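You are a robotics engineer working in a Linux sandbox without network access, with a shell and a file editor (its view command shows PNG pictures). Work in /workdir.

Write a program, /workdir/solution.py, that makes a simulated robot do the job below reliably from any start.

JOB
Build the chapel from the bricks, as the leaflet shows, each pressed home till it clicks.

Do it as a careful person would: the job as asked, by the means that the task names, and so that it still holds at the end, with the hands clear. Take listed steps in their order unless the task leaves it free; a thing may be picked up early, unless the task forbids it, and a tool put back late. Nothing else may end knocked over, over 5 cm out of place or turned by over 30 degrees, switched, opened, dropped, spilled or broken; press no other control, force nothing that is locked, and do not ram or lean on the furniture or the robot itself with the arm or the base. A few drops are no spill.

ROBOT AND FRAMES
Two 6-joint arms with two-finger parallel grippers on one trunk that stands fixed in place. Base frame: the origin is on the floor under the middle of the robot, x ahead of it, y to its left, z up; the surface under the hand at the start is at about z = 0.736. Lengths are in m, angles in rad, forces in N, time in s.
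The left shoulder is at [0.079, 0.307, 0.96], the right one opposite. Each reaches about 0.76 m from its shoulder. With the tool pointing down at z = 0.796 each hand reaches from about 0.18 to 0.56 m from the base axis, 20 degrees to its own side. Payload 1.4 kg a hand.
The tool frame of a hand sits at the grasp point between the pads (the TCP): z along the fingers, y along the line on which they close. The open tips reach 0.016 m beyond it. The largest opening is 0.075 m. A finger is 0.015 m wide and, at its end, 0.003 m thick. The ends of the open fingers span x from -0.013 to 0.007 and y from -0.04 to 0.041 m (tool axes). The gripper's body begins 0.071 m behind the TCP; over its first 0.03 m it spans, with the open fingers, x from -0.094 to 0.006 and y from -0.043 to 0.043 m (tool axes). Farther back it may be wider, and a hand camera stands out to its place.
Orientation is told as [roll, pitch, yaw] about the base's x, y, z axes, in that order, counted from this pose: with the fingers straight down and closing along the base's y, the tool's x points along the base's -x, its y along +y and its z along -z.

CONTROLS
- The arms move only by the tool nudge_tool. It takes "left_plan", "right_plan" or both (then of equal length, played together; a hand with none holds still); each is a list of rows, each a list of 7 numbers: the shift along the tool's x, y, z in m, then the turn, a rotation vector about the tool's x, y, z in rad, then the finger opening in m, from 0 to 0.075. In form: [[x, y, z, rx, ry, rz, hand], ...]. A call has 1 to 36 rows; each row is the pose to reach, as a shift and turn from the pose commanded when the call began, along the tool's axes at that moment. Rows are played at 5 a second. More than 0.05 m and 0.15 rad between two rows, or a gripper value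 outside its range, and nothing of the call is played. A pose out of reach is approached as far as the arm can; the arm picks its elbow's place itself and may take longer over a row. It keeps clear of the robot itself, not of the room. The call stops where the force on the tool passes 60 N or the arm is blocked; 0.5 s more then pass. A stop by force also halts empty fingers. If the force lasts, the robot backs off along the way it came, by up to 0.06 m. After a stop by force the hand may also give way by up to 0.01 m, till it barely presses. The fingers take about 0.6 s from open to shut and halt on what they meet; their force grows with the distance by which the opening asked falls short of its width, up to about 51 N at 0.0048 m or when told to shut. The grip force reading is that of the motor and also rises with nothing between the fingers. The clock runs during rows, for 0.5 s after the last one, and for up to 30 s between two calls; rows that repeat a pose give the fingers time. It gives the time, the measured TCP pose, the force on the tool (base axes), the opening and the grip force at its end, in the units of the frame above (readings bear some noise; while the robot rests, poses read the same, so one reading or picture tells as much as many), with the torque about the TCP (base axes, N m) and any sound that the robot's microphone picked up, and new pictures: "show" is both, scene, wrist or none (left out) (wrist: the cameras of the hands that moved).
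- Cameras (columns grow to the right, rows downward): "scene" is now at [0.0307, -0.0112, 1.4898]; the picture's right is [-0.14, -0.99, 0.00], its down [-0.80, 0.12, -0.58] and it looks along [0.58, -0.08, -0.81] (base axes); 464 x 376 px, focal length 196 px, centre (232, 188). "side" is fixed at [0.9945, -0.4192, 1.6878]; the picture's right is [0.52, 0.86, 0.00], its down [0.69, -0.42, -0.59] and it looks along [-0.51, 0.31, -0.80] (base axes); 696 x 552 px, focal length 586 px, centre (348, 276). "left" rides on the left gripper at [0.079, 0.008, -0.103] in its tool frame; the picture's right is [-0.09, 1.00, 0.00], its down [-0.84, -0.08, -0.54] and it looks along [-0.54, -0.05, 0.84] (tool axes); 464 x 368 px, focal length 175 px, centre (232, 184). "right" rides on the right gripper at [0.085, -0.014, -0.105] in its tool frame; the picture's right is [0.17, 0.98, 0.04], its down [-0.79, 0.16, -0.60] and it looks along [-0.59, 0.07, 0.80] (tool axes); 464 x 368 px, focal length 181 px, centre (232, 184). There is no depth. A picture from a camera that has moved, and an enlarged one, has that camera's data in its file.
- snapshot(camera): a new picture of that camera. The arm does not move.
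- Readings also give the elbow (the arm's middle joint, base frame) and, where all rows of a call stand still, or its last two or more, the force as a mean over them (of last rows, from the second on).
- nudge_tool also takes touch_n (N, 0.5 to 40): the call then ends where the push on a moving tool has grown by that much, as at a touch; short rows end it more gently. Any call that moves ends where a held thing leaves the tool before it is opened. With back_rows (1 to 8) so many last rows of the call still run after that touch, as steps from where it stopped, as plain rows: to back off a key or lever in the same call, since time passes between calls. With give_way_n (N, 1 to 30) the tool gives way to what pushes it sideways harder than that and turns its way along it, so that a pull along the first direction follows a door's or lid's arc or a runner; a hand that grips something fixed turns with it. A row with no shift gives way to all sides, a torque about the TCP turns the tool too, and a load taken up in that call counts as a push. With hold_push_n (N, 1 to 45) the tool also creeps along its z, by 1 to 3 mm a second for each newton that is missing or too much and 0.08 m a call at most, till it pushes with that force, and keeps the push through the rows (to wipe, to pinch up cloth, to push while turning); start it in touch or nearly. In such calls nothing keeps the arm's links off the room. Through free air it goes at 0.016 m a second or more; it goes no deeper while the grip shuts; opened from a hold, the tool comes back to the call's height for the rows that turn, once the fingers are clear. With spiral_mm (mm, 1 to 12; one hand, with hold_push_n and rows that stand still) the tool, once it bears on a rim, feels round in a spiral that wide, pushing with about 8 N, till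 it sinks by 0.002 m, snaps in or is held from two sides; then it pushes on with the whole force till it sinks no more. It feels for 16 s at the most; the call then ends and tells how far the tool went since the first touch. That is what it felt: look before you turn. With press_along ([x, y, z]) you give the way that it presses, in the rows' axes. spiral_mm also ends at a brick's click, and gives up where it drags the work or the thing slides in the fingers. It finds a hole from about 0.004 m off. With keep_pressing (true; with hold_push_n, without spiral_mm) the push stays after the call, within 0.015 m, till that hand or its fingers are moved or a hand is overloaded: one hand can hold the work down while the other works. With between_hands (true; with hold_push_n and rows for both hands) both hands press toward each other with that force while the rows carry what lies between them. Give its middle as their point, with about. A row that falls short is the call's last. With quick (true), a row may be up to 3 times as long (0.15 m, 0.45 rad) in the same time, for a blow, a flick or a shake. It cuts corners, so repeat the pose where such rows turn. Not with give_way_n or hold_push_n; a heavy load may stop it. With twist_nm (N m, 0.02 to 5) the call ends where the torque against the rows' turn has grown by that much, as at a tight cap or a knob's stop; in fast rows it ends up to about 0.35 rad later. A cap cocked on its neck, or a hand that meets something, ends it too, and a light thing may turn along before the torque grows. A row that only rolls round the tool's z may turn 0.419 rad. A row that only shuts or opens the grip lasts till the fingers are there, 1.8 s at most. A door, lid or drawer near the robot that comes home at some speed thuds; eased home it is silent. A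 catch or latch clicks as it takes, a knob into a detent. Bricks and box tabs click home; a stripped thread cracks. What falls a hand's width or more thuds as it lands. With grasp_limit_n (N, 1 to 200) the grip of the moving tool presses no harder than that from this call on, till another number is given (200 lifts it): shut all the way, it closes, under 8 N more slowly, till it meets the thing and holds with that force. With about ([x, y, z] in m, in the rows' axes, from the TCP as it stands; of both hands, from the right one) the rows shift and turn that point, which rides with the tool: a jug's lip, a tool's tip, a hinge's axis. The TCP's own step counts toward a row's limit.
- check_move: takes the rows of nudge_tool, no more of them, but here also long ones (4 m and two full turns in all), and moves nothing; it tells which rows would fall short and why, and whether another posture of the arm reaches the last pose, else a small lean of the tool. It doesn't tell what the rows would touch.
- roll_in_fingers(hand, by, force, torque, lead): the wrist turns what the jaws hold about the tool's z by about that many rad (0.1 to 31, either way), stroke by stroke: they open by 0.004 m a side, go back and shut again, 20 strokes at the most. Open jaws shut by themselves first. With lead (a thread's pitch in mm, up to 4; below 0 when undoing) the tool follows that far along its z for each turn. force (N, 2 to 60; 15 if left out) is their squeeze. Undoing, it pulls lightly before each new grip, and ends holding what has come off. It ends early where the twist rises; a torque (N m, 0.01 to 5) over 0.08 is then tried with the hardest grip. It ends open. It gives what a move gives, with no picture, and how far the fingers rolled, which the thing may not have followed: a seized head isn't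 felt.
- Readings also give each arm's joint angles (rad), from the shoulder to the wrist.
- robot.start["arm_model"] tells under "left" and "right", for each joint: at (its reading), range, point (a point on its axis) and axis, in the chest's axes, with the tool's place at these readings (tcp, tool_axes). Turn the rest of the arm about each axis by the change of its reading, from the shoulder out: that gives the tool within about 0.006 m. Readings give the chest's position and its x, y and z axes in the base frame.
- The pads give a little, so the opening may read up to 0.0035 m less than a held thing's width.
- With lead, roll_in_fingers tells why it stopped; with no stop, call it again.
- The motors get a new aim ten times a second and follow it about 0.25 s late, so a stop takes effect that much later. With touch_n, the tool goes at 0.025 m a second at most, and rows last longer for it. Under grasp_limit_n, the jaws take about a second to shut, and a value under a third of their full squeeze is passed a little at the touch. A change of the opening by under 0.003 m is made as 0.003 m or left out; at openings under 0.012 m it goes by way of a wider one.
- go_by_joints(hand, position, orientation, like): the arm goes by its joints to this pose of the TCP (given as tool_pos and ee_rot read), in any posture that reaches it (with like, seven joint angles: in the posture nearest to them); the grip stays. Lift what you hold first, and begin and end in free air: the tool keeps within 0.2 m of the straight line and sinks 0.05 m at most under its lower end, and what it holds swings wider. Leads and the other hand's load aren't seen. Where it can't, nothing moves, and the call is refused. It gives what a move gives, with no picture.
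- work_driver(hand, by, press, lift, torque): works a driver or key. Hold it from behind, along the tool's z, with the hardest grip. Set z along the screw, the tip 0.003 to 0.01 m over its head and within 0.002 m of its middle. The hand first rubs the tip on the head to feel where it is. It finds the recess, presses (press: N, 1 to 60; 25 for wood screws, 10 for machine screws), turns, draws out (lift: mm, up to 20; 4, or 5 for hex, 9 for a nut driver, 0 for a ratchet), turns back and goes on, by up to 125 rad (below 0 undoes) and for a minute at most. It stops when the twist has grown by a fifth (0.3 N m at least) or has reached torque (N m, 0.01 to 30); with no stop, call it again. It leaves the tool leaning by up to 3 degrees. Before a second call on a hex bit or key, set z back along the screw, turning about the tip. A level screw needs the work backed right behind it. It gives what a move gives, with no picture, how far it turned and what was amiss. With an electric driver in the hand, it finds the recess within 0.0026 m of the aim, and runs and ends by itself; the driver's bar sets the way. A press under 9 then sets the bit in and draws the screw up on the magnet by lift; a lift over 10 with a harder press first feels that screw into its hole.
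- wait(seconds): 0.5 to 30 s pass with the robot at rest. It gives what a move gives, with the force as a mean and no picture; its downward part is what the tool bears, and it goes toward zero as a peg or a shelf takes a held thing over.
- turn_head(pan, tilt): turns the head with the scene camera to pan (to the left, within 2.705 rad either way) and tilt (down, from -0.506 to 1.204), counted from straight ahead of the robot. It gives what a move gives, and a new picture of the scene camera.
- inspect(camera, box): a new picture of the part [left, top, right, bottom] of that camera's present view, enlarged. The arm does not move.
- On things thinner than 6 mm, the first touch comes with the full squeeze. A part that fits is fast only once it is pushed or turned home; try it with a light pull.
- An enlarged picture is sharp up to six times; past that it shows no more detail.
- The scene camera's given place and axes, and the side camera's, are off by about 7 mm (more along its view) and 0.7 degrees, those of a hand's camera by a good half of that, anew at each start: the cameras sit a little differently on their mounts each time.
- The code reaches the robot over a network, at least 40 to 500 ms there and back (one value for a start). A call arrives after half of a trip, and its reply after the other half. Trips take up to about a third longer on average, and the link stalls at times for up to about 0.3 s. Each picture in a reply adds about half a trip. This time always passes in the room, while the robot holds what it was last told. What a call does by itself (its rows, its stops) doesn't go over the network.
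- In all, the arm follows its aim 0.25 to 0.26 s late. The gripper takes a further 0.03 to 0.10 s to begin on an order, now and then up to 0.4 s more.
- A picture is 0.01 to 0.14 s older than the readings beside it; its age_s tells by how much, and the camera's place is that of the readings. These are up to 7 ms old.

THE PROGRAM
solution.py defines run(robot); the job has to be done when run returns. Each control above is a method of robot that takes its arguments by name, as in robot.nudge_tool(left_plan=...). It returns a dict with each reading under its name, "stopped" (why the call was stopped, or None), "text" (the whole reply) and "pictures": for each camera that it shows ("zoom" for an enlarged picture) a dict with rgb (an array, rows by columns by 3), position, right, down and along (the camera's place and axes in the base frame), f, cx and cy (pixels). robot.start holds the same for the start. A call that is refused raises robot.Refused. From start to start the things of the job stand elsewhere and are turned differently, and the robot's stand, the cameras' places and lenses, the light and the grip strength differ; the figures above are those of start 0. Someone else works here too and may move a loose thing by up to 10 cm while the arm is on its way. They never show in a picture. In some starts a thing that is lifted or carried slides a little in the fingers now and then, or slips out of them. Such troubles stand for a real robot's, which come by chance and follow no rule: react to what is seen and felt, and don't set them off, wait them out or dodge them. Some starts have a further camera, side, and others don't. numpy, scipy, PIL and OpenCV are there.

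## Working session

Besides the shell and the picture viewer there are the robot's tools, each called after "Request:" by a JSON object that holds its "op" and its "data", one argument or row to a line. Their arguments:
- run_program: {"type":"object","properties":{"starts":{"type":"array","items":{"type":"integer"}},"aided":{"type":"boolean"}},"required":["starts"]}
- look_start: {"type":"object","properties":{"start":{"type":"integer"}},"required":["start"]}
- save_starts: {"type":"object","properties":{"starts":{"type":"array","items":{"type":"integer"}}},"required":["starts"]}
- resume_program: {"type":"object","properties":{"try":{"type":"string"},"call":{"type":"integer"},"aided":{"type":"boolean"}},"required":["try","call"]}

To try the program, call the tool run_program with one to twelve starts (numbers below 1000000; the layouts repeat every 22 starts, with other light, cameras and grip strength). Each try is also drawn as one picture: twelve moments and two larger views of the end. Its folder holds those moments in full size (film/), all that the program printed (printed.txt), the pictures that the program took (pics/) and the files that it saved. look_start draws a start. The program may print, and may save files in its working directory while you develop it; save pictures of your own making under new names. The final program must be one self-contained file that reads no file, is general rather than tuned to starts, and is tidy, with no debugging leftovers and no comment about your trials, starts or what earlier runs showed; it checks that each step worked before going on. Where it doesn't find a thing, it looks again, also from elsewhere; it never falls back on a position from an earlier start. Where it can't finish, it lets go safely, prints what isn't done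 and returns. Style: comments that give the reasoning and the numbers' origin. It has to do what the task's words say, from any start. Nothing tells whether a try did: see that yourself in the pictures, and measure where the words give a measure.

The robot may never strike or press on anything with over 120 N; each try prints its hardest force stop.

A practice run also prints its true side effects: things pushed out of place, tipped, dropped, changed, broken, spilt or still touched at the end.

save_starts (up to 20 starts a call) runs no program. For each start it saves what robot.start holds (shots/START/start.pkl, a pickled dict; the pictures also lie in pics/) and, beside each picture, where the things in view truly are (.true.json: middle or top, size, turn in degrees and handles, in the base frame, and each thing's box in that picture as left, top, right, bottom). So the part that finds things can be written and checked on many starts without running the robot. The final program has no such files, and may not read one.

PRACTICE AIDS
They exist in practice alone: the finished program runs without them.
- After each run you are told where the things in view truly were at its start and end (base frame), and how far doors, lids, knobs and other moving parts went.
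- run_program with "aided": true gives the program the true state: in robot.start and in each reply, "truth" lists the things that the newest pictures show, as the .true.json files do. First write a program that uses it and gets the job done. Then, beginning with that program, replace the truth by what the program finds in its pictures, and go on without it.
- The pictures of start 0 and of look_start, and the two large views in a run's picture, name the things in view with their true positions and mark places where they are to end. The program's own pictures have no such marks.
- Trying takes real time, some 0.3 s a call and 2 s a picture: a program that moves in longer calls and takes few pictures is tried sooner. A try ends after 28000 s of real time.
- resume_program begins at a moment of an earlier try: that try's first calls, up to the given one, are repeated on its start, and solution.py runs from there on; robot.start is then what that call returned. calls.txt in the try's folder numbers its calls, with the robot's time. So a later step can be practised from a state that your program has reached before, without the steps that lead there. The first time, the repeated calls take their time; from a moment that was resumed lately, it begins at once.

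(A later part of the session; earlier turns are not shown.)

```bash
cd /workdir; cat src/a_geom.py src/b_view.py
```

```text
import cv2
import numpy as np
from scipy.optimize import linear_sum_assignment
from scipy.spatial import ConvexHull
from scipy.spatial.transform import Rotation

cv2.setNumThreads(1)
UP = np.array([0.0, 0.0, 1.0])


# ---------------------------------------------------------------- poses (4 x 4 matrices)

def pose(position=(0, 0, 0), turn=(0, 0, 0)):
    """A pose from a place and a rotation vector or matrix."""
    out = np.eye(4)
    turn = np.asarray(turn, float)
    out[:3, :3] = turn if turn.ndim == 2 else cv2.Rodrigues(turn)[0]
    out[:3, 3] = position
    return out


def flat(x, y, z, yaw):
    return pose((x, y, z), (0, 0, yaw))


def inverse(frame):
    return pose(-frame[:3, :3].T @ frame[:3, 3], frame[:3, :3].T)


def apply(frame, points):
    return np.asarray(points) @ frame[:3, :3].T + frame[:3, 3]


def shifted(frame, by):
    return pose(frame[:3, 3] + by, frame[:3, :3])


def turn_of(frame):
    return Rotation.from_matrix(frame[:3, :3]).as_rotvec()


def yaw_of(frame):
    return np.arctan2(frame[1, 0], frame[0, 0])


def wrap(angle, period=2 * np.pi):
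    return (angle + period / 2) % period - period / 2


def norm(vector):
    return np.linalg.norm(vector, axis=-1)


# ---------------------------------------------------------------- the bricks

# Measured on the bricks: twice the size of the common small ones, with hollow studs.
PITCH, BRICK, THIN = 0.016, 0.0192, 0.0064
STUD_RADIUS, HOLE_RADIUS, STUD_HEIGHT = 0.0047, 0.003, 0.0041
PLAY = 0.0001        # each side lies this far inside the stud grid
SLOPE_LIP = 0.0034   # height of a roof brick's low end


class Solid:
    """A convex body: its corners, face planes and the edges between the faces."""

    def __init__(self, corners):
        self.corners = np.array(corners, float)
        planes = np.unique(ConvexHull(self.corners).equations.round(7) + 0.0, axis=0)
        self.normals, self.offsets = planes[:, :3], planes[:, 3]
        on_face = np.abs(self.corners @ self.normals.T + self.offsets) < 1e-6
        self.faces = [np.flatnonzero(column) for column in on_face.T]
        self.edges = []
        for a in range(len(self.corners)):
            for b in range(a):
                shared = np.flatnonzero(on_face[a] & on_face[b])
                if len(shared) == 2:
                    self.edges.append((a, b, *shared))

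    def hides(self, eye, points, margin=-0.0003):
        """Which points are behind the body, grown by margin, as seen from eye."""
        start = self.normals @ eye + self.offsets - margin
        rate = (points - eye) @ self.normals.T
        with np.errstate(divide='ignore', invalid='ignore'):
            cross = -start / rate
        enter = np.where(rate < 0, cross, 0).max(axis=1)
        leave = np.where(rate >= 0, cross, 1).min(axis=1)
        return enter < np.minimum(leave, 1)


class Shape(Solid):
    """A brick; the origin is the middle of its underside, x runs along its length."""

    def __init__(self, name, long, wide, height, studded=True, sloped=False):
        self.name, self.height, self.sloped = name, height, sloped
        self.half = np.array([long, wide]) * PITCH / 2 - PLAY
        x, y = self.half
        profile = [(-x, 0), (x, 0), (x, height), (-x, height)]
        columns = range(long)
        if sloped:   # the high end, with the one row of studs, is at +x
            profile[3:] = [(x + PLAY - PITCH, height), (-x, SLOPE_LIP)]
            columns = [long - 1]
        super().__init__([(u, side, z) for u, z in profile for side in (-y, y)])
        self.studs = np.array([((i - (long - 1) / 2) * PITCH, (j - (wide - 1) / 2) * PITCH, height + STUD_HEIGHT)
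                               for i in columns for j in range(wide) if studded]).reshape(-1, 3)
        # the turn after which the shape looks the same again
        self.period = 2 * np.pi if sloped else np.pi / 2 if long == wide else np.pi
        self.middle = np.array([0, 0, height / 2])

    def outline(self, eye, step):
        """Edge samples that face the eye: rows of point, tangent, sign and weight.

        The sign tells on which side of a stud's ring the picture is brighter; the ring's top is
        brighter than its hole and its wall. A body's edges have sign 0: either side may be.
        """
        rows = []
        facing = self.normals @ eye + self.offsets > 0
        for a, b, one, other in self.edges:
            if facing[one] or facing[other]:
                along = self.corners[b] - self.corners[a]
                count = max(1, round(norm(along) / step))
                block = np.zeros((count, 8))
                block[:, :3] = self.corners[a] + np.outer((np.arange(count) + 0.5) / count, along)
                block[:, 3:6] = along / norm(along)
                blunt = self.normals[one] @ self.normals[other] > 0.7
                block[:, 7] = 0.3 if blunt else 1.0
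                rows.append(block)
        if len(self.studs) and eye[2] > self.height + STUD_HEIGHT:
            for radius, sign in ((HOLE_RADIUS, 1), (STUD_RADIUS, -1)):
                count = max(8, round(2 * np.pi * radius / step))
                angle = np.arange(count) * 2 * np.pi / count
                ring = np.zeros((count, 8))
                ring[:, 0], ring[:, 1] = radius * np.cos(angle), radius * np.sin(angle)
                ring[:, 3], ring[:, 4], ring[:, 6], ring[:, 7] = -np.sin(angle), np.cos(angle), sign, 1.0
                rows.append((ring + np.pad(self.studs, ((0, 0), (0, 5)))[:, None]).reshape(-1, 8))
        rows = np.vstack(rows)
        return rows[~self.studs_hide(eye, rows[:, :3])]

    def studs_hide(self, eye, points):
        hidden = np.zeros(len(points), bool)
        top = self.height + STUD_HEIGHT
        if len(self.studs) and eye[2] > top:
            low = np.flatnonzero(points[:, 2] < top - 0.001)
            for level in (top, top - STUD_HEIGHT / 2):
                share = (level - eye[2]) / (points[low, 2] - eye[2])
                passing = eye[:2] + share[:, None] * (points[low, :2] - eye[:2])
                hidden[low] |= (norm(passing[:, None] - self.studs[:, :2]) < STUD_RADIUS + 0.0004).any(axis=1)
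        return hidden


BASE = Shape('base plate', 10, 6, THIN)
TILE = Shape('2x2 tile', 2, 2, THIN, studded=False)
PLATE = Shape('2x2 plate', 2, 2, THIN)
SLOPE = Shape('2x3 sloped brick', 3, 2, BRICK, sloped=True)
B22, B23, B24 = (Shape(f'2x{n} brick', n, 2, BRICK) for n in (2, 3, 4))
B12, B14 = (Shape(f'1x{n} brick', n, 1, BRICK) for n in (2, 4))
SMALL_SHAPES = (TILE, PLATE, SLOPE, B22, B23, B24, B12, B14)


# ---------------------------------------------------------------- fitting shapes to pictures

def visible_edges(parts, eye, step, blinds=()):
    """The edge samples of parts, a list of (shape, pose), that the eye can see.

    blinds are further (solid, pose, margin) that only hide things. Column 8 numbers the part.
    """
    blocks = []
    for index, (shape, frame) in enumerate(parts):
        rows = shape.outline(apply(inverse(frame), eye), step)
        rows[:, :3] = apply(frame, rows[:, :3])
        rows[:, 3:6] = rows[:, 3:6] @ frame[:3, :3].T
        blocks.append(np.column_stack([rows, np.full(len(rows), index)]))
    rows = np.vstack(blocks)
    for index, (shape, frame) in enumerate(parts if len(parts) > 1 else ()):
        local, local_eye = apply(inverse(frame), rows[:, :3]), apply(inverse(frame), eye)
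        hidden = shape.hides(local_eye, local) | shape.studs_hide(local_eye, local)
        rows = rows[~hidden | (rows[:, 8] == index)]
    for solid, frame, margin in blinds:
        back = inverse(frame)
        rows = rows[~solid.hides(apply(back, eye), apply(back, rows[:, :3]), margin)]
    return rows


class View:
    """A picture with its pinhole camera. Poses that its methods take are in the camera's frame."""

    DIRECTIONS = 16

    def __init__(self, picture):
        self.rgb = picture['rgb']
        self.f = picture['f']
        self.centre = np.array([picture['cx'], picture['cy']]) - 0.5   # pixel centres at whole numbers
        axes = np.column_stack([picture['right'], picture['down'], picture['along']])
        self.frame = pose(picture['position'], Rotation.from_matrix(axes).as_matrix())
        self.size = np.array(self.rgb.shape[1::-1])
        self._slopes = {}

    def project(self, points):
        return self.f * points[..., :2] / np.maximum(points[..., 2:], 1e-3) + self.centre

    def ray(self, pixel):
        plane = (np.asarray(pixel) - self.centre) / self.f
        return np.concatenate([plane, np.ones_like(plane[..., :1])], axis=-1)

    def inside(self, pixels, border=2):
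        return ((pixels >= border) & (pixels < self.size - 1 - border)).all(axis=-1)

    def slopes(self, blur):
        """Gradients of the log picture, so that dark bricks' edges count like bright ones'."""
        if blur not in self._slopes:
            smooth = cv2.GaussianBlur(np.log(self.rgb.astype(np.float32) + 30), (0, 0), blur)
            scale = (blur + 0.5) * 2.5 / 8   # a step of 1 then reads as about 1
            self._slopes[blur] = (cv2.Sobel(smooth, -1, 1, 0, scale=scale), cv2.Sobel(smooth, -1, 0, 1, scale=scale))
        return self._slopes[blur]

    def lay(self, rows, frame):
        """Where edge samples fall in the picture: points, pixels and the edges' unit normals."""
        points = apply(frame, rows[:, :3])
        pixels = self.project(points)
        tangent = self.project(points + 1e-4 * rows[:, 3:6] @ frame[:3, :3].T) - pixels
        tangent /= np.maximum(norm(tangent), 1e-9)[:, None]
        return points, pixels, np.column_stack([-tangent[:, 1], tangent[:, 0]])

    def across(self, pixels, normals, signs, offsets, blur):
        """The contrast across each edge sample at the given offsets along its normal."""
        where = (pixels[:, None] + offsets[:, None] * normals[:, None]).astype(np.float32)
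        gx, gy = (cv2.remap(g, where[..., 0], where[..., 1], cv2.INTER_LINEAR) for g in self.slopes(blur))
        nx, ny = normals[:, 0, None, None], normals[:, 1, None, None]
        square, oblique = gx * nx + gy * ny, gy * nx - gx * ny
        contrast = np.where(signs[:, None] == 0, np.sqrt((square ** 2).mean(axis=2)), signs[:, None] * square.mean(axis=2))
        return np.maximum(contrast - 0.7 * np.sqrt((oblique ** 2).mean(axis=2)), 0)

    def evidence(self, rows, frame, slack=0.0004):
        """For each sample in the picture, from 0 to 1, how clearly an edge runs within slack of it."""
        points, pixels, normals = self.lay(rows, frame)
        reach = max(0.8, slack * self.f / np.median(points[:, 2]))
        signed, either = (saturate(self.across(pixels, normals, signs, np.linspace(-reach, reach, 5), 0.8).max(axis=1))
                          for signs in (rows[:, 6], 0 * rows[:, 6]))
        # In glare a brick's top outshines its studs, so the wrong sign counts too, for less.
        return np.maximum(signed, 0.7 * either), self.inside(pixels)

    def quality(self, rows, frame):
        if len(rows) < 10:
            return 0.0
        seen, inside = self.evidence(rows, frame)
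        return float(np.average(seen, weights=rows[:, 7] * inside + 1e-9)) if inside.sum() >= 10 else 0.0

    def refine(self, rows, frame, spread, reaches=(0.002, 0.0014, 0.001, 0.0007, 0.0005, 0.0005), prior=None):
        """Moves the pose till the edge samples lie on the picture's edges (robust least squares).

        spread is how far the pose may be from prior: shifts along and turns about its own axes.
        reaches is how far from each sample an edge is sought, round by round.
        """
        prior = frame if prior is None else prior
        stiffness = np.diag(1 / np.square(spread))
        for reach in reaches:
            points, pixels, normals = self.lay(rows, frame)
            keep = self.inside(pixels)
            if keep.sum() < 10:
                break
            points, pixels, normals, used = points[keep], pixels[keep], normals[keep], rows[keep]
            span = max(1.5, reach * self.f / np.median(points[:, 2]))
            offsets = np.linspace(-span, span, 17)
            contrast = self.across(pixels, normals, used[:, 6], offsets, 0.8 if span < 5 else 1.4)
            peak = (contrast[:, 1:-1] >= contrast[:, :-2]) & (contrast[:, 1:-1] >= contrast[:, 2:])
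            merit = peak * np.sqrt(contrast[:, 1:-1]) * np.exp(-0.5 * (offsets[1:-1] / span) ** 2)
            best = merit.argmax(axis=1) + 1
            left, top, right = (contrast[np.arange(len(best)), best + k] for k in (-1, 0, 1))
            between = np.clip(0.5 * (left - right) / np.minimum(left - 2 * top + right, -1e-6), -0.5, 0.5)
            miss = offsets[best] + between * (offsets[1] - offsets[0])
            weight = used[:, 7] * saturate(top) * (merit.max(axis=1) > 0)
            # how a sample moves along its normal, in pixels, when its point moves
            pull = np.column_stack([normals, -(normals * points[:, :2]).sum(axis=1) / points[:, 2]])
            pull = (pull * (self.f / points[:, 2:])) @ frame[:3, :3]
            jacobian = np.column_stack([pull, np.cross(used[:, :3], pull)])
            away = inverse(prior) @ frame
            away = np.concatenate([away[:3, 3], turn_of(away)])
            step = np.zeros(6)
            for width in (1.0, 0.5, 0.35):
                robust = weight / (1 + ((miss - jacobian @ step) / (width * span)) ** 2) ** 2
                robust = robust / EDGE_NOISE ** 2
                step = np.linalg.solve(jacobian.T @ (jacobian * robust[:, None]) + stiffness,
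                                       jacobian.T @ (robust * miss) - stiffness @ away)
            frame = frame @ pose(step[:3], step[3:])
        return frame

    def edge_maps(self, shrink):
        """For the search: per direction, how clearly an edge runs at each pixel of a shrunk picture."""
        key = ('maps', shrink)
        if key not in self._slopes:
            size = tuple(int(n) for n in self.size // shrink)
            crop = self.rgb[:size[1] * shrink, :size[0] * shrink]
            small = np.log(cv2.resize(crop.astype(np.float32), size, interpolation=cv2.INTER_AREA) + 30)
            small = cv2.GaussianBlur(small, (0, 0), 0.6)
            gx, gy = cv2.Sobel(small, -1, 1, 0, scale=0.34), cv2.Sobel(small, -1, 0, 1, scale=0.34)
            xx, xy, yy, x, y = (g.mean(axis=2) for g in (gx * gx, gx * gy, gy * gy, gx, gy))
            maps = np.zeros((2, self.DIRECTIONS, size[1], size[0]), np.uint8)
            for k in range(self.DIRECTIONS):
                c, s = (float(f(2 * np.pi * k / self.DIRECTIONS)) for f in (np.cos, np.sin))
                square = np.maximum(c * c * xx + 2 * c * s * xy + s * s * yy, 0)
                oblique = 0.7 * np.sqrt(np.maximum(xx + yy - square, 0))
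                maps[0, k] = 255 * saturate(np.maximum(np.sqrt(square) - oblique, 0))
                maps[1, k] = 255 * saturate(np.maximum(c * x + s * y - oblique, 0))
            self._slopes[key] = maps.reshape(-1, size[1], size[0])
        return self._slopes[key]

    def slide(self, rows, frame, radius, shrink):
        """The samples' mean evidence for every shift of up to radius shrunk pixels in the picture."""
        maps = self.edge_maps(shrink)
        _, pixels, normals = self.lay(rows, frame)
        normals = normals * np.where(rows[:, 6] < 0, -1, 1)[:, None]
        layers = np.round(np.arctan2(normals[:, 1], normals[:, 0]) * self.DIRECTIONS / (2 * np.pi)).astype(int)
        layers = layers % self.DIRECTIONS + self.DIRECTIONS * (rows[:, 6] != 0)
        corner = np.round((pixels + 0.5) / shrink - 0.5).astype(int) - radius
        width = 2 * radius + 1
        total = np.zeros((width, width), np.int32)
        height_of, width_of = maps.shape[1:]
        for layer, (u, v) in zip(layers.tolist(), corner.tolist()):
            if 0 <= u <= width_of - width and 0 <= v <= height_of - width:
                total += maps[layer, v:v + width, u:u + width]
            elif -width < u < width_of and -width < v < height_of:
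                patch = maps[layer, max(v, 0):v + width, max(u, 0):u + width]
                total[max(-v, 0):max(-v, 0) + patch.shape[0], max(-u, 0):max(-u, 0) + patch.shape[1]] += patch
        return total / (255.0 * len(rows))


EDGE_NOISE = 1.5   # pixels; more than one sample's scatter, since neighbours err together


def saturate(contrast):
    """0 for grain (about 0.03 in the log picture), near 1 for any clear edge."""
    return contrast ** 2 / (contrast ** 2 + 0.07 ** 2)
```

```bash
cd /workdir; cat src/c_survey.py; cat dev/kin.py dev/rec.py dev/lib.py dev/mont.py; cat solution.py; cat tmp/cal.py
```

```text
# ---------------------------------------------------------------- finding pieces on the table

def footprint(shape, frame):
    x, y = shape.half
    return apply(frame, [(-x, -y, 0), (x, -y, 0), (x, y, 0), (-x, y, 0)])[:, :2]


def overlap(one, other):
    return cv2.intersectConvexConvex(np.float32(one * 1000), np.float32(other * 1000))[0] * 1e-6


def on_level(view, camera, pixels, height):
    """Where the rays through these pixels meet the level plane at height."""
    rays = view.ray(pixels) @ camera[:3, :3].T
    return camera[:3, 3] + rays * ((height - camera[2, 3]) / rays[..., 2:])


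def mosaic(tiles):
    """Joins overlapping enlarged pictures of one camera and focal length into one picture."""
    origin = np.max([(t['cx'], t['cy']) for t in tiles], axis=0)
    shifts = [origin - (t['cx'], t['cy']) for t in tiles]
    size = tuple(int(n) for n in np.max(shifts, axis=0) + tiles[0]['rgb'].shape[1::-1] - 1)
    joined = np.zeros((size[1], size[0], 3), np.uint8)
    filled = np.zeros((size[1], size[0]), bool)
    for tile, (u, v) in zip(tiles, shifts):
        move = np.float32([[1, 0, u], [0, 1, v]])
        laid = cv2.warpAffine(tile['rgb'], move, size, borderMode=cv2.BORDER_REPLICATE)
        covered = cv2.warpAffine(np.ones(tile['rgb'].shape[:2], np.uint8), move, size, flags=cv2.INTER_NEAREST) > 0
        shared = covered & filled
        # Each picture has its own exposure; a step at a seam would read as an edge.
        gain = np.median((joined[shared] + 1.0) / (laid[shared] + 1.0), axis=0) if shared.any() else 1
        joined[covered & ~filled] = np.clip(laid[covered & ~filled] * gain, 0, 255)
        filled |= covered
    return dict(tiles[0], rgb=joined, cx=origin[0], cy=origin[1])


def cropped(picture, low, high):
    low = np.maximum(low, 0).astype(int)
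    return dict(picture, rgb=picture['rgb'][low[1]:int(high[1]), low[0]:int(high[0])],
                cx=picture['cx'] - low[0], cy=picture['cy'] - low[1])


def bare_table(rgb, middle):
    """The table top: the smooth region, free of edges, that covers most of the mask middle."""
    smooth = cv2.GaussianBlur(np.log(rgb.astype(np.float32) + 30), (0, 0), 1.2)
    steep = cv2.magnitude(cv2.Sobel(smooth, -1, 1, 0), cv2.Sobel(smooth, -1, 0, 1)).max(axis=2) * 0.53
    tint = smooth - smooth.mean(axis=2, keepdims=True)
    coloured = np.abs(tint - np.median(tint[middle], axis=0)).max(axis=2) > 0.1
    busy = cv2.morphologyEx(np.uint8((steep > 0.11) | coloured), cv2.MORPH_CLOSE, np.ones((5, 5), np.uint8))
    _, labels = cv2.connectedComponents(1 - busy, connectivity=4)
    votes = np.bincount(labels[middle])
    votes[0] = 0
    return labels == votes.argmax()


def edge_headings(view, camera, mask, height):
    """The likeliest headings, modulo a quarter turn, of the straight level edges within mask."""
    gx, gy = view.slopes(1.4)
    channel = (gx ** 2 + gy ** 2).argmax(axis=2)[..., None]
    gx, gy = (np.take_along_axis(g, channel, 2)[..., 0][mask] for g in (gx, gy))
    pixels = np.argwhere(mask)[:, ::-1].astype(float)
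    strength = np.hypot(gx, gy) + 1e-9
    run = (on_level(view, camera, pixels + np.column_stack([-gy, gx]) / strength[:, None], height)
           - on_level(view, camera, pixels, height))
    degrees = np.degrees(np.arctan2(run[:, 1], run[:, 0])).round().astype(int) % 90
    votes = np.bincount(degrees, np.minimum(strength, 0.5) ** 2, 90)
    votes = sum(np.roll(votes, k) * (4 - abs(k)) for k in range(-3, 4))
    headings = []
    for _ in range(3):
        peak = int(votes.argmax())
        headings.append(np.radians(peak))
        votes[np.arange(peak - 7, peak + 8) % 90] = 0
    return headings


def silhouette(view, shape, frame, mask=None, value=1):
    mask = np.zeros(view.rgb.shape[:2], np.uint8) if mask is None else mask
    outline = view.project(apply(frame, np.vstack([shape.corners, shape.studs])))
    return cv2.fillConvexPoly(mask, cv2.convexHull(np.int32(outline.round())), value)


def grown(mask, by):
    return (cv2.dilate if by > 0 else cv2.erode)(np.uint8(mask), np.ones((2 * abs(by) + 1,) * 2, np.uint8)) > 0


def colour_of(view, shape, frame):
    """Brightness, red over green and blue over green of a fitted shape, as logs against the table's."""
    mask = silhouette(view, shape, frame)
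    millimetre = max(1, round(0.001 * view.f / frame[2, 3]))
    inner, around = grown(mask, -millimetre), grown(mask, 20 * millimetre) & ~grown(mask, 8 * millimetre)
    if inner.sum() < 10 or around.sum() < 10:
        return np.zeros(3)
    colours, ground = np.log(view.rgb[inner] + 12.0), np.log(view.rgb[around] + 12.0)
    grey = np.ptp(ground, axis=1) < 0.3
    ground = ground[grey] if grey.sum() > 10 else ground
    # Glare bleaches a brick's top, so its colour is read from its darker part.
    order = np.argsort(colours.mean(axis=1))
    red, green, blue = colours[order[len(order) // 10:len(order) // 2]].mean(axis=0) - np.median(ground, axis=0)
    return np.array([(red + green + blue) / 3, red - green, blue - green])


# What colour_of gives for each plastic, and how much that varies with light and camera.
COLOURS = {
    'green': ((-0.95, -1.1, -0.85), (0.3, 0.25, 0.25)),
    'red': ((-1.2, 1.65, 0.1), (0.3, 0.3, 0.45)),
    'purple': ((-1.25, 0.52, 0.98), (0.3, 0.15, 0.18)),
    'blue': ((-1.35, -0.55, 0.98), (0.3, 0.2, 0.18)),
    'light blue': ((-0.4, -0.4, 0.22), (0.3, 0.1, 0.1)),
    'yellow': ((-0.9, 0.5, -1.12), (0.3, 0.13, 0.25)),
    'brown': ((-1.6, 0.48, -0.21), (0.3, 0.15, 0.15)),
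    'grey': ((-0.75, 0.01, 0.01), (0.25, 0.06, 0.06)),
    'white': ((0.1, 0.04, -0.05), (0.25, 0.06, 0.06)),
    'beige': ((0.3, 0.07, -0.25), (0.3, 0.08, 0.13)),
}


def colour_miss(colour, name):
    """By how many spreads a colour misses a plastic's; glare may add white light, at a price."""
    (level, red, blue), spread = COLOURS[name]
    glare = np.array([0, 0.02, 0.05, 0.1, 0.2, 0.4, 0.8, 1.4])
    plain = np.array([red, 0, blue]) + level - (red + blue) / 3
    seen = np.log(np.exp(2.2 * plain) + glare[:, None]) / 2.2   # light adds up before the camera's gamma
    seen = np.column_stack([seen.mean(axis=1), seen[:, 0] - seen[:, 1], seen[:, 2] - seen[:, 1]])
    return float(np.sqrt((((seen - colour) / spread) ** 2).sum(axis=1) + 9 * np.sqrt(glare)).min())


# The colours in which each shape lies on the table, spare bricks included.
STOCK = {BASE: ('green',), TILE: ('beige',), PLATE: ('red',), SLOPE: ('red',), B12: ('yellow',), B14: ('yellow',),
         B22: ('brown', 'white', 'light blue', 'grey'), B23: ('grey', 'blue', 'purple'), B24: ('white', 'red')}


class Sighting:
    """A shape found in a picture: its pose in the room, how well it fits and its colour."""

    def __init__(self, view, camera, shape, frame, rows):
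        self.shape, self.frame = shape, camera @ frame
        evidence, inside = view.evidence(rows, frame)
        self.quality = np.average(evidence * inside, weights=rows[:, 7])
        if shape is TILE:   # its few edges are easily matched, so its top has to be blank as well
            ghosts = PLATE.outline(inverse(frame)[:3, 3], 0.0015)
            self.quality -= 0.1 + view.evidence(ghosts[ghosts[:, 6] != 0], frame)[0].mean()
        self.colour = colour_of(view, shape, frame)
        oddness = min(colour_miss(self.colour, name) for name in STOCK[shape])
        # Part of a brick fits a smaller shape as well as the whole fits its own, but is worth less.
        self.worth = (self.quality - 0.42) * rows[:, 7].sum() / (1 + min(oddness / 6, 1) ** 2)


def search_patch(view, camera, mask, table):
    """Tries each small shape near the middle of mask, along the headings of the edges there."""
    to_camera, radius = inverse(camera), 26
    middle = on_level(view, camera, np.argwhere(mask).mean(axis=0)[::-1], table + 0.012)
    headings = edge_headings(view, camera, mask, table + 0.012)
    trials = []
    for shape in SMALL_SHAPES:
        own = []
        for yaw in np.add.outer(headings, np.arange(0, shape.period - 0.1, np.pi / 2)).ravel():
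            frame = flat(middle[0], middle[1], table, yaw)
            rows = visible_edges([(shape, np.eye(4))], apply(inverse(frame), camera[:3, 3]), 0.003)
            scores = view.slide(rows, to_camera @ frame, radius, 1)
            shift = np.array(np.unravel_index(scores.argmax(), scores.shape))[::-1] - radius
            frame[:3, 3] = on_level(view, camera, view.project(apply(to_camera, frame[:3, 3])) + shift, table)
            own.append(((scores.max() - 0.22) * len(rows), shape, frame))
        trials += sorted(own, key=lambda trial: -trial[0])[:2 if shape.sloped else 1]
    best = max(trial[0] for trial in trials)
    sightings = []
    for worth, shape, frame in trials:
        if worth > 0.4 * best:
            rows = visible_edges([(shape, np.eye(4))], apply(inverse(frame), camera[:3, 3]), 0.0015)
            seen = view.refine(rows, to_camera @ frame, (0.003, 0.003, 0.004, 0.005, 0.005, 0.1),
                               reaches=(0.0025, 0.0018, 0.0014, 0.0012))
            sightings.append(Sighting(view, camera, shape, seen, rows))
    return [sighting for sighting in sightings if sighting.quality > 0.62]


def locate(view, parts, frame, radius, spread, turns=(0,), lifts=(0,), blinds=(), keep=3):
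    """Finds parts near frame: slides their edges over the picture, then refines the best matches.

    turns and lifts are tried about and along the frame's z. Returns the pose and its quality.
    """
    def edges(at, step):
        back = inverse(at)
        return visible_edges(parts, back[:3, 3], step, [(solid, back @ own, margin) for solid, own, margin in blinds])

    rows = edges(frame, 0.003)
    rows = rows[view.inside(view.lay(rows, frame)[1])]
    if len(rows) < 10:
        return frame, 0.0
    rows = rows[np.random.default_rng(0).permutation(len(rows))[:400]]
    anchor = rows[:, :3].mean(axis=0)
    scale = view.f / apply(frame, anchor)[2]
    shrink = max(1, round(scale * 0.0008))
    reach = max(1, round(radius * scale / shrink))
    peaks = []
    for turn in turns:
        for lift in lifts:
            trial = frame @ pose(anchor + lift * UP, turn * UP) @ pose(-anchor)
            scores = view.slide(rows, trial, reach, shrink)
            start, normal = apply(trial, anchor), trial[:3, 2]
            for _ in range(keep):
                v, u = np.unravel_index(scores.argmax(), scores.shape)
                ray = view.ray(view.project(start) + shrink * (np.array([u, v]) - reach))
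                peaks.append((scores[v, u], shifted(trial, ray * (start @ normal) / (ray @ normal) - start)))
                scores[max(v - 5, 0):v + 6, max(u - 5, 0):u + 6] = 0
    results, tried = [], []
    for _, trial in sorted(peaks, key=lambda peak: -peak[0]):
        place = apply(trial, anchor)
        if len(tried) < keep and all(norm(view.project(place) - view.project(other)) > 0.005 * scale for other in tried):
            tried.append(place)
            rows = edges(trial, 0.002)
            trial = view.refine(rows, trial, spread, reaches=(0.003, 0.0025, 0.002, 0.0015, 0.001))
            results.append((view.quality(rows, trial), trial))
    frame = max(results, key=lambda result: result[0])[1]
    rows = edges(frame, 0.0012)
    frame = view.refine(rows, frame, spread, reaches=(0.0012, 0.0008, 0.0006, 0.0005))
    return frame, view.quality(rows, frame)


class Overview:
    """What a picture from well above shows of the table, at about a pixel to the millimetre."""

    def __init__(self, picture, camera, table):
        self.picture, self.camera, self.table = picture, camera, table
        self.view = View(picture)
        middle = np.zeros(self.view.rgb.shape[:2], np.uint8)
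        corners = [(x, y, table) for x, y in ((0.3, -0.3), (0.6, -0.3), (0.6, 0.3), (0.3, 0.3))]
        cv2.fillConvexPoly(middle, np.int32(self.view.project(apply(inverse(camera), corners))), 1)
        self.bare = bare_table(self.view.rgb, middle > 0)
        top = cv2.fillConvexPoly(np.zeros_like(middle), cv2.convexHull(cv2.findNonZero(np.uint8(self.bare))), 1)
        self.things = top * ~self.bare

    def base_plate(self, parts):
        """The pose of the base plate with what is built on it, or None."""
        red, green, blue = np.moveaxis(self.view.rgb.astype(np.int16), 2, 0)
        greens = grown(grown(self.things * (green > 1.2 * red + 8) * (green > 1.15 * blue + 8), 7), -7)
        count, labels, stats, _ = cv2.connectedComponentsWithStats(np.uint8(greens))
        best = (0.5, None)
        for label in np.argsort(-stats[1:, 4])[:2] + 1:
            mask = labels == label
            if stats[label, 4] < 1500 or self.bare[grown(mask, 25) & ~mask].mean() < 0.15:
                continue
            ground = on_level(self.view, self.camera, np.argwhere(mask)[:, ::-1], self.table + THIN)
            (x, y), _, angle = cv2.minAreaRect(np.float32(ground[:, :2]))
            view = View(cropped(self.picture, stats[label, :2] - 120, stats[label, :2] + stats[label, 2:4] + 80))
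            for yaw in np.radians(angle) + np.arange(2 if len(parts) == 1 else 4) * np.pi / 2:
                seen, quality = locate(view, parts, inverse(self.camera) @ flat(x, y, self.table, yaw), 0.025,
                                       (0.01, 0.01, 0.01, 0.02, 0.02, 0.1), turns=np.radians([-2, 0, 2]), keep=4)
                if quality > best[0]:
                    best = (quality, self.camera @ seen)
        return best[1]

    def loose_pieces(self, known):
        """Sightings of all small shapes but those in known, a list of (shape, pose)."""
        mask = self.things.copy()
        for shape, frame in known:
            silhouette(self.view, shape, inverse(self.camera) @ frame, mask, 0)
        # Bricks have bare table about them; the pictures on the leaflet do not.
        mask = grown(grown(mask, -4), 4) & (cv2.blur(np.float32(self.bare), (81, 81)) > 0.15)
        count, labels, stats, _ = cv2.connectedComponentsWithStats(np.uint8(mask))
        trials = []
        for label in range(1, count):
            if stats[label, 4] < 200:
                continue
            pixels = np.argwhere(labels == label)[:, ::-1]
            # A blob too big for one brick may be several that touch: search it cell by cell.
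            cell = 110 if stats[label, 4] < 4500 and stats[label, 2:4].max() < 110 else 45
            cells = (pixels - pixels.min(axis=0)) // cell @ (1, 1000)
            for key in np.unique(cells):
                part = pixels[cells == key]
                if len(part) >= 200:
                    low = np.maximum(part.min(axis=0) - 70, 0)
                    view = View(cropped(self.picture, low, part.max(axis=0) + 70))
                    patch = np.zeros(view.rgb.shape[:2], np.uint8)
                    patch[part[:, 1] - low[1], part[:, 0] - low[0]] = 1
                    trials += search_patch(view, self.camera, grown(patch, 2), self.table)
        found, taken = [], [footprint(*part) for part in known]
        for sighting in sorted(trials, key=lambda s: -s.worth):
            ground = footprint(sighting.shape, sighting.frame)
            if all(overlap(ground, other) < 1e-4 for other in taken):
                own = silhouette(self.view, sighting.shape, inverse(self.camera) @ sighting.frame)
                if self.bare[grown(own, 16) & ~grown(own, 6)].mean() > 0.3 and self.bare[own > 0].mean() < 0.5:
                    found.append(sighting)
                    taken.append(ground)
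        return found
import numpy as np
from scipy.spatial.transform import Rotation as Rot
DOWN=np.diag([-1.,1,-1])
SIDE={'left':1,'right':-1}
def rx(a): return Rot.from_rotvec([a,0,0]).as_matrix()
def ry(a): return Rot.from_rotvec([0,a,0]).as_matrix()
def rz(a): return Rot.from_rotvec([0,0,a]).as_matrix()
def rpy2R(r): return Rot.from_euler('xyz',r).as_matrix()@DOWN
def R2rpy(R): return Rot.from_matrix(R@DOWN).as_euler('xyz')
UPPER=0.264; FORE=np.hypot(.245,.06); FORE_A=np.arctan2(.06,.245)
def ik(hand,R,p):
    """returns (q6, stretch): q = azimuth, shoulder, elbow, wrist pitch, wrist side, roll (right arm's signs)"""
    w=p-0.044*R[:,0]-0.1663*R[:,2]-np.array([.06,.3*SIDE[hand],.96])
    az=np.arctan2(w[1],w[0])
    L=rz(-az)@R@DOWN
    a,b,c=Rot.from_matrix(L).as_euler('YXZ')
    r=np.hypot(w[0],w[1])-0.02+0.074*np.sin(a); z=w[2]+0.074*np.cos(a)
    d=np.hypot(r,z)
    ce=np.clip((d*d-UPPER**2-FORE**2)/(2*UPPER*FORE),-1,1)
    e=np.arccos(ce)
    q2=np.arctan2(r,z)-np.arctan2(FORE*np.sin(e),UPPER+FORE*ce)
    q3=e+FORE_A
    q4=a-q2-q3+np.pi
    return np.array([az,q2,q3,q4,np.pi/2-b,-c]),d
if __name__=='__main__':
    import pickle
    np.set_printoptions(precision=3,suppress=True)
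    for s in (0,1,4):
        d=pickle.load(open(f'/workdir/shots/{s}/start.pkl','rb'))
        for h in SIDE:
            print(h,ik(h,rpy2R(d[h+'_ee_rot']),np.array(d[h+'_tool_pos'])),d[h+'_joint angles'])
import pickle, numpy as np, time
class Rec:
    """wraps robot, logs every call and reply"""
    def __init__(s,robot):
        s._r=robot; s.start=robot.start; s.Refused=robot.Refused; s.log=[('start',{},robot.start)]
    def __getattr__(s,n):
        f=getattr(s._r,n)
        def g(**k):
            r=f(**k); s.log.append((n,k,r)); return r
        return g
    def save(s,name='log.pkl'): pickle.dump(s.log,open(name,'wb'))
def extra(r):
    keys=('t:','left_','right_','chest','head')
    return ' | '.join(l for l in r['text'].split('\n') if not l.startswith(keys))
import glob,sys,pickle
sys.path.insert(0,'/workdir/dev')
for _f in sorted(glob.glob('/workdir/src/*.py')): exec(compile(open(_f).read(),_f,'exec'),globals())
from mont import mont
np.set_printoptions(precision=4,suppress=True,linewidth=170)
def draw(v,rows,frame,img=None,s=2,col=(255,255,0)):
    if img is None: img=cv2.resize(v.rgb,None,fx=s,fy=s,interpolation=cv2.INTER_CUBIC)
    _,px,_=v.lay(rows,frame)
    for u,w in (px+0.5)*s-0.5:
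        if 0<=u<img.shape[1]-1 and 0<=w<img.shape[0]-1: img[int(round(w)),int(round(u))]=col
    return img
def truth_pose(t): return flat(t['centre'][0],t['centre'][1],t['foot_top_z'][0],np.radians(t['yaw']))
SH={'base plate':BASE,'building tile':TILE,'building plate':PLATE,'sloped':SLOPE,'two-by-two':B22,'two-by-three':B23,'two-by-four':B24,'one-by-two':B12,'one-by-four':B14}
def shape_of(n): return next(v for k,v in SH.items() if k in n)
import cv2,numpy as np
def mont(ims,n,name='/workdir/tmp/a.png',scale=1,rgb=True):
    H=max(i.shape[0] for i in ims);W=max(i.shape[1] for i in ims)
    ims=[cv2.copyMakeBorder(np.ascontiguousarray(i),0,H-i.shape[0],0,W-i.shape[1],0) for i in ims]
    while len(ims)%n: ims.append(ims[0]*0)
    m=np.vstack([np.hstack(ims[i:i+n]) for i in range(0,len(ims),n)])
    if scale!=1: m=cv2.resize(m,None,fx=scale,fy=scale,interpolation=cv2.INTER_AREA if scale<1 else cv2.INTER_CUBIC)
    cv2.imwrite(name,m[...,::-1] if rgb else m)
import numpy as np, time, os, sys, pickle
sys.path.insert(0,'/workdir/dev')
from kin import *
from rec import *
def run(robot):
    robot=Rec(robot)
    try: go(robot)
    finally: robot.save()
def proj(c,p):
    d=np.array(p)-c['position']; return np.array([c['cx']+c['f']*d@c['right']/(d@c['along']),c['cy']+c['f']*d@c['down']/(d@c['along'])])
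def box(c,p,F):
    u,v=proj(c,p); H,W=c['rgb'].shape[:2]; a=W/2*c['f']/F; b=H/2*c['f']/F
    u=np.clip(u,a,W-a); v=np.clip(v,b,H-b)
    return [float(x) for x in (u-a,v-b,u+a,v+b)]
def go(robot):
    rng=np.random.default_rng(1)
    for h,s in SIDE.items():
        r=robot.go_by_joints(hand=h,position=[0.12,s*0.57,1.0],orientation=[0,0,s*1.35])
    r=robot.turn_head(pan=0,tilt=0.95)
    c=r['pictures']['scene']; k=c['f']/1000
    for v in (-55,313):
        for u in (-684,-228,228,684):
            robot.inspect(camera='scene',box=[232+(u-232)*k,188+(v-188)*k,232+(u+232)*k,188+(v+188)*k])
    T=robot.start['truth']; z=T[0]['foot_top_z'][0]
    for h,s in SIDE.items():
        n=0
        robot.go_by_joints(hand=h,position=[0.3,s*0.3,0.95],orientation=[0,0,0])
        while n<40:
            t=T[rng.integers(len(T))] if n%2 else T[0]
            x,y,_=t['centre']; az=np.arctan2(y-.3*s,x-.06)
            R=rz(az+rng.uniform(-1.4,1.4))@ry(-rng.uniform(0,0.6))@DOWN
            p=np.array([x,y,z+rng.uniform(0.08,0.2)])-0.03*R[:,2]
            q,d=ik(h,R,p)
            if d>0.505 or d<0.2 or abs(q[3])>1.5 or abs(q[5])>1.9 or p[0]>0.58 or y*s<-0.15: continue
            try: robot.go_by_joints(hand=h,position=list(p),orientation=list(R2rpy(R)))
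            except robot.Refused as e: continue
            r=robot.wait(seconds=0.7); n+=1
            robot.inspect(camera=h,box=[80,0,384,241])
        # finger from the side, seen by the scene camera
        R=rz(s*np.radians(-20))@rx(s*np.radians(-0))@DOWN
        R=rz(-s*np.pi/2)@rx(-s*0.9)@DOWN
        p=np.array([0.42,s*0.1,1.05])
        try:
            robot.go_by_joints(hand=h,position=list(p),orientation=list(R2rpy(R)))
            r=robot.wait(seconds=0.7)
            robot.inspect(camera='scene',box=box(c,p-0.03*R[:,2],1100))
        except robot.Refused as e: print(e)
        robot.go_by_joints(hand=h,position=[0.3,s*0.3,0.95],orientation=[0,0,0])
        robot.go_by_joints(hand=h,position=[0.12,s*0.57,1.0],orientation=[0,0,s*1.35])
import sys; sys.path.insert(0,'dev')
from lib import *
from scipy.optimize import least_squares
out=pickle.load(open('tmp/found.pkl','rb'))
SN={s.name:s for s in SMALL_SHAPES+(BASE,)}
res={}
for d in sorted(glob.glob('runs/007*')):
    log=pickle.load(open(d+'/log.pkl','rb')); TR=log[0][2]['truth']
    z=[r['pictures']['zoom'] for n,k,r in log if n=='inspect'][:8]
    pic=mosaic(z); v=View(pic); f=out[d]
    Z=np.mean([t['foot_top_z'][0] for t in TR])
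    px=np.array([v.project(apply(inverse(v.frame),apply(F,SN[s].middle*2))) for n,s,F,c in f])
    idx=[min(range(len(f)),key=lambda i:norm(f[i][2][:2,3]-t['centre'][:2])) for t in TR]
    def place(x): 
        C=v.frame@pose(x[:3],x[3:]); return np.array([on_level(v,C,px[i],Z+SN[f[i][1]].height) for i in range(len(f))])
    sol=least_squares(lambda x:np.r_[(place(x)[idx,:2]-[t['centre'][:2] for t in TR]).ravel()/0.0003,x[:3]/0.007,x[3:]/0.012],np.zeros(6))
    P=place(sol.x); print(d,'scene cam',sol.x,'rms',np.std(sol.fun[:-6])*0.3)
    dyaw=turn_of(v.frame@pose(sol.x[:3],sol.x[3:])@inverse(v.frame))[2]
    parts=[(SN[s],flat(P[i,0],P[i,1],Z,yaw_of(F)+dyaw)) for i,(n,s,F,c) in enumerate(f)]
    for i,(n,k,r) in enumerate(log):
        if n=='inspect' and k['camera']!='scene':
            w=View(r['pictures']['zoom']); rd=log[i-1][2]; h=k['camera']
            vis=[p for p in parts if w.inside(w.project(apply(inverse(w.frame),p[1][:3,3])),25) and norm(p[1][:3,3]-w.frame[:3,3])<0.42]
            if not vis: continue
            c=min(vis,key=lambda p:norm(w.project(apply(inverse(w.frame),p[1][:3,3]))-w.size/2))[1]
            rel=[(s,inverse(c)@F) for s,F in vis]
            best=(0,None)
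            for ax in ([0,0],[.05,0],[-.05,0],[0,.05],[0,-.05]):
                F,q=locate(w,rel,inverse(w.frame)@pose(c[:3,3],[ax[0],ax[1],0])@pose(turn=c[:3,:3]),0.045,(.02,.02,.02,.1,.1,.1),turns=np.radians([-6,-3,0,3,6]),lifts=(-.01,0,.01))
                if q>best[0]: best=(q,F)
                if q>0.8: break
            q,F=best
            C=c@inverse(F)
            res.setdefault((d,h),[]).append(dict(q=q,C=C,read=w.frame,j=np.array(rd[h+'_joint angles']),tool=(rd[h+'_tool_pos'],rd[h+'_ee_rot']),cmd=log[i-2][1],obj=c[:3,3],n=len(vis)))
    for h in ('left','right'): print(h,np.round([o['q'] for o in res[d,h]],2))
pickle.dump(res,open('tmp/cal.pkl','wb'))
```

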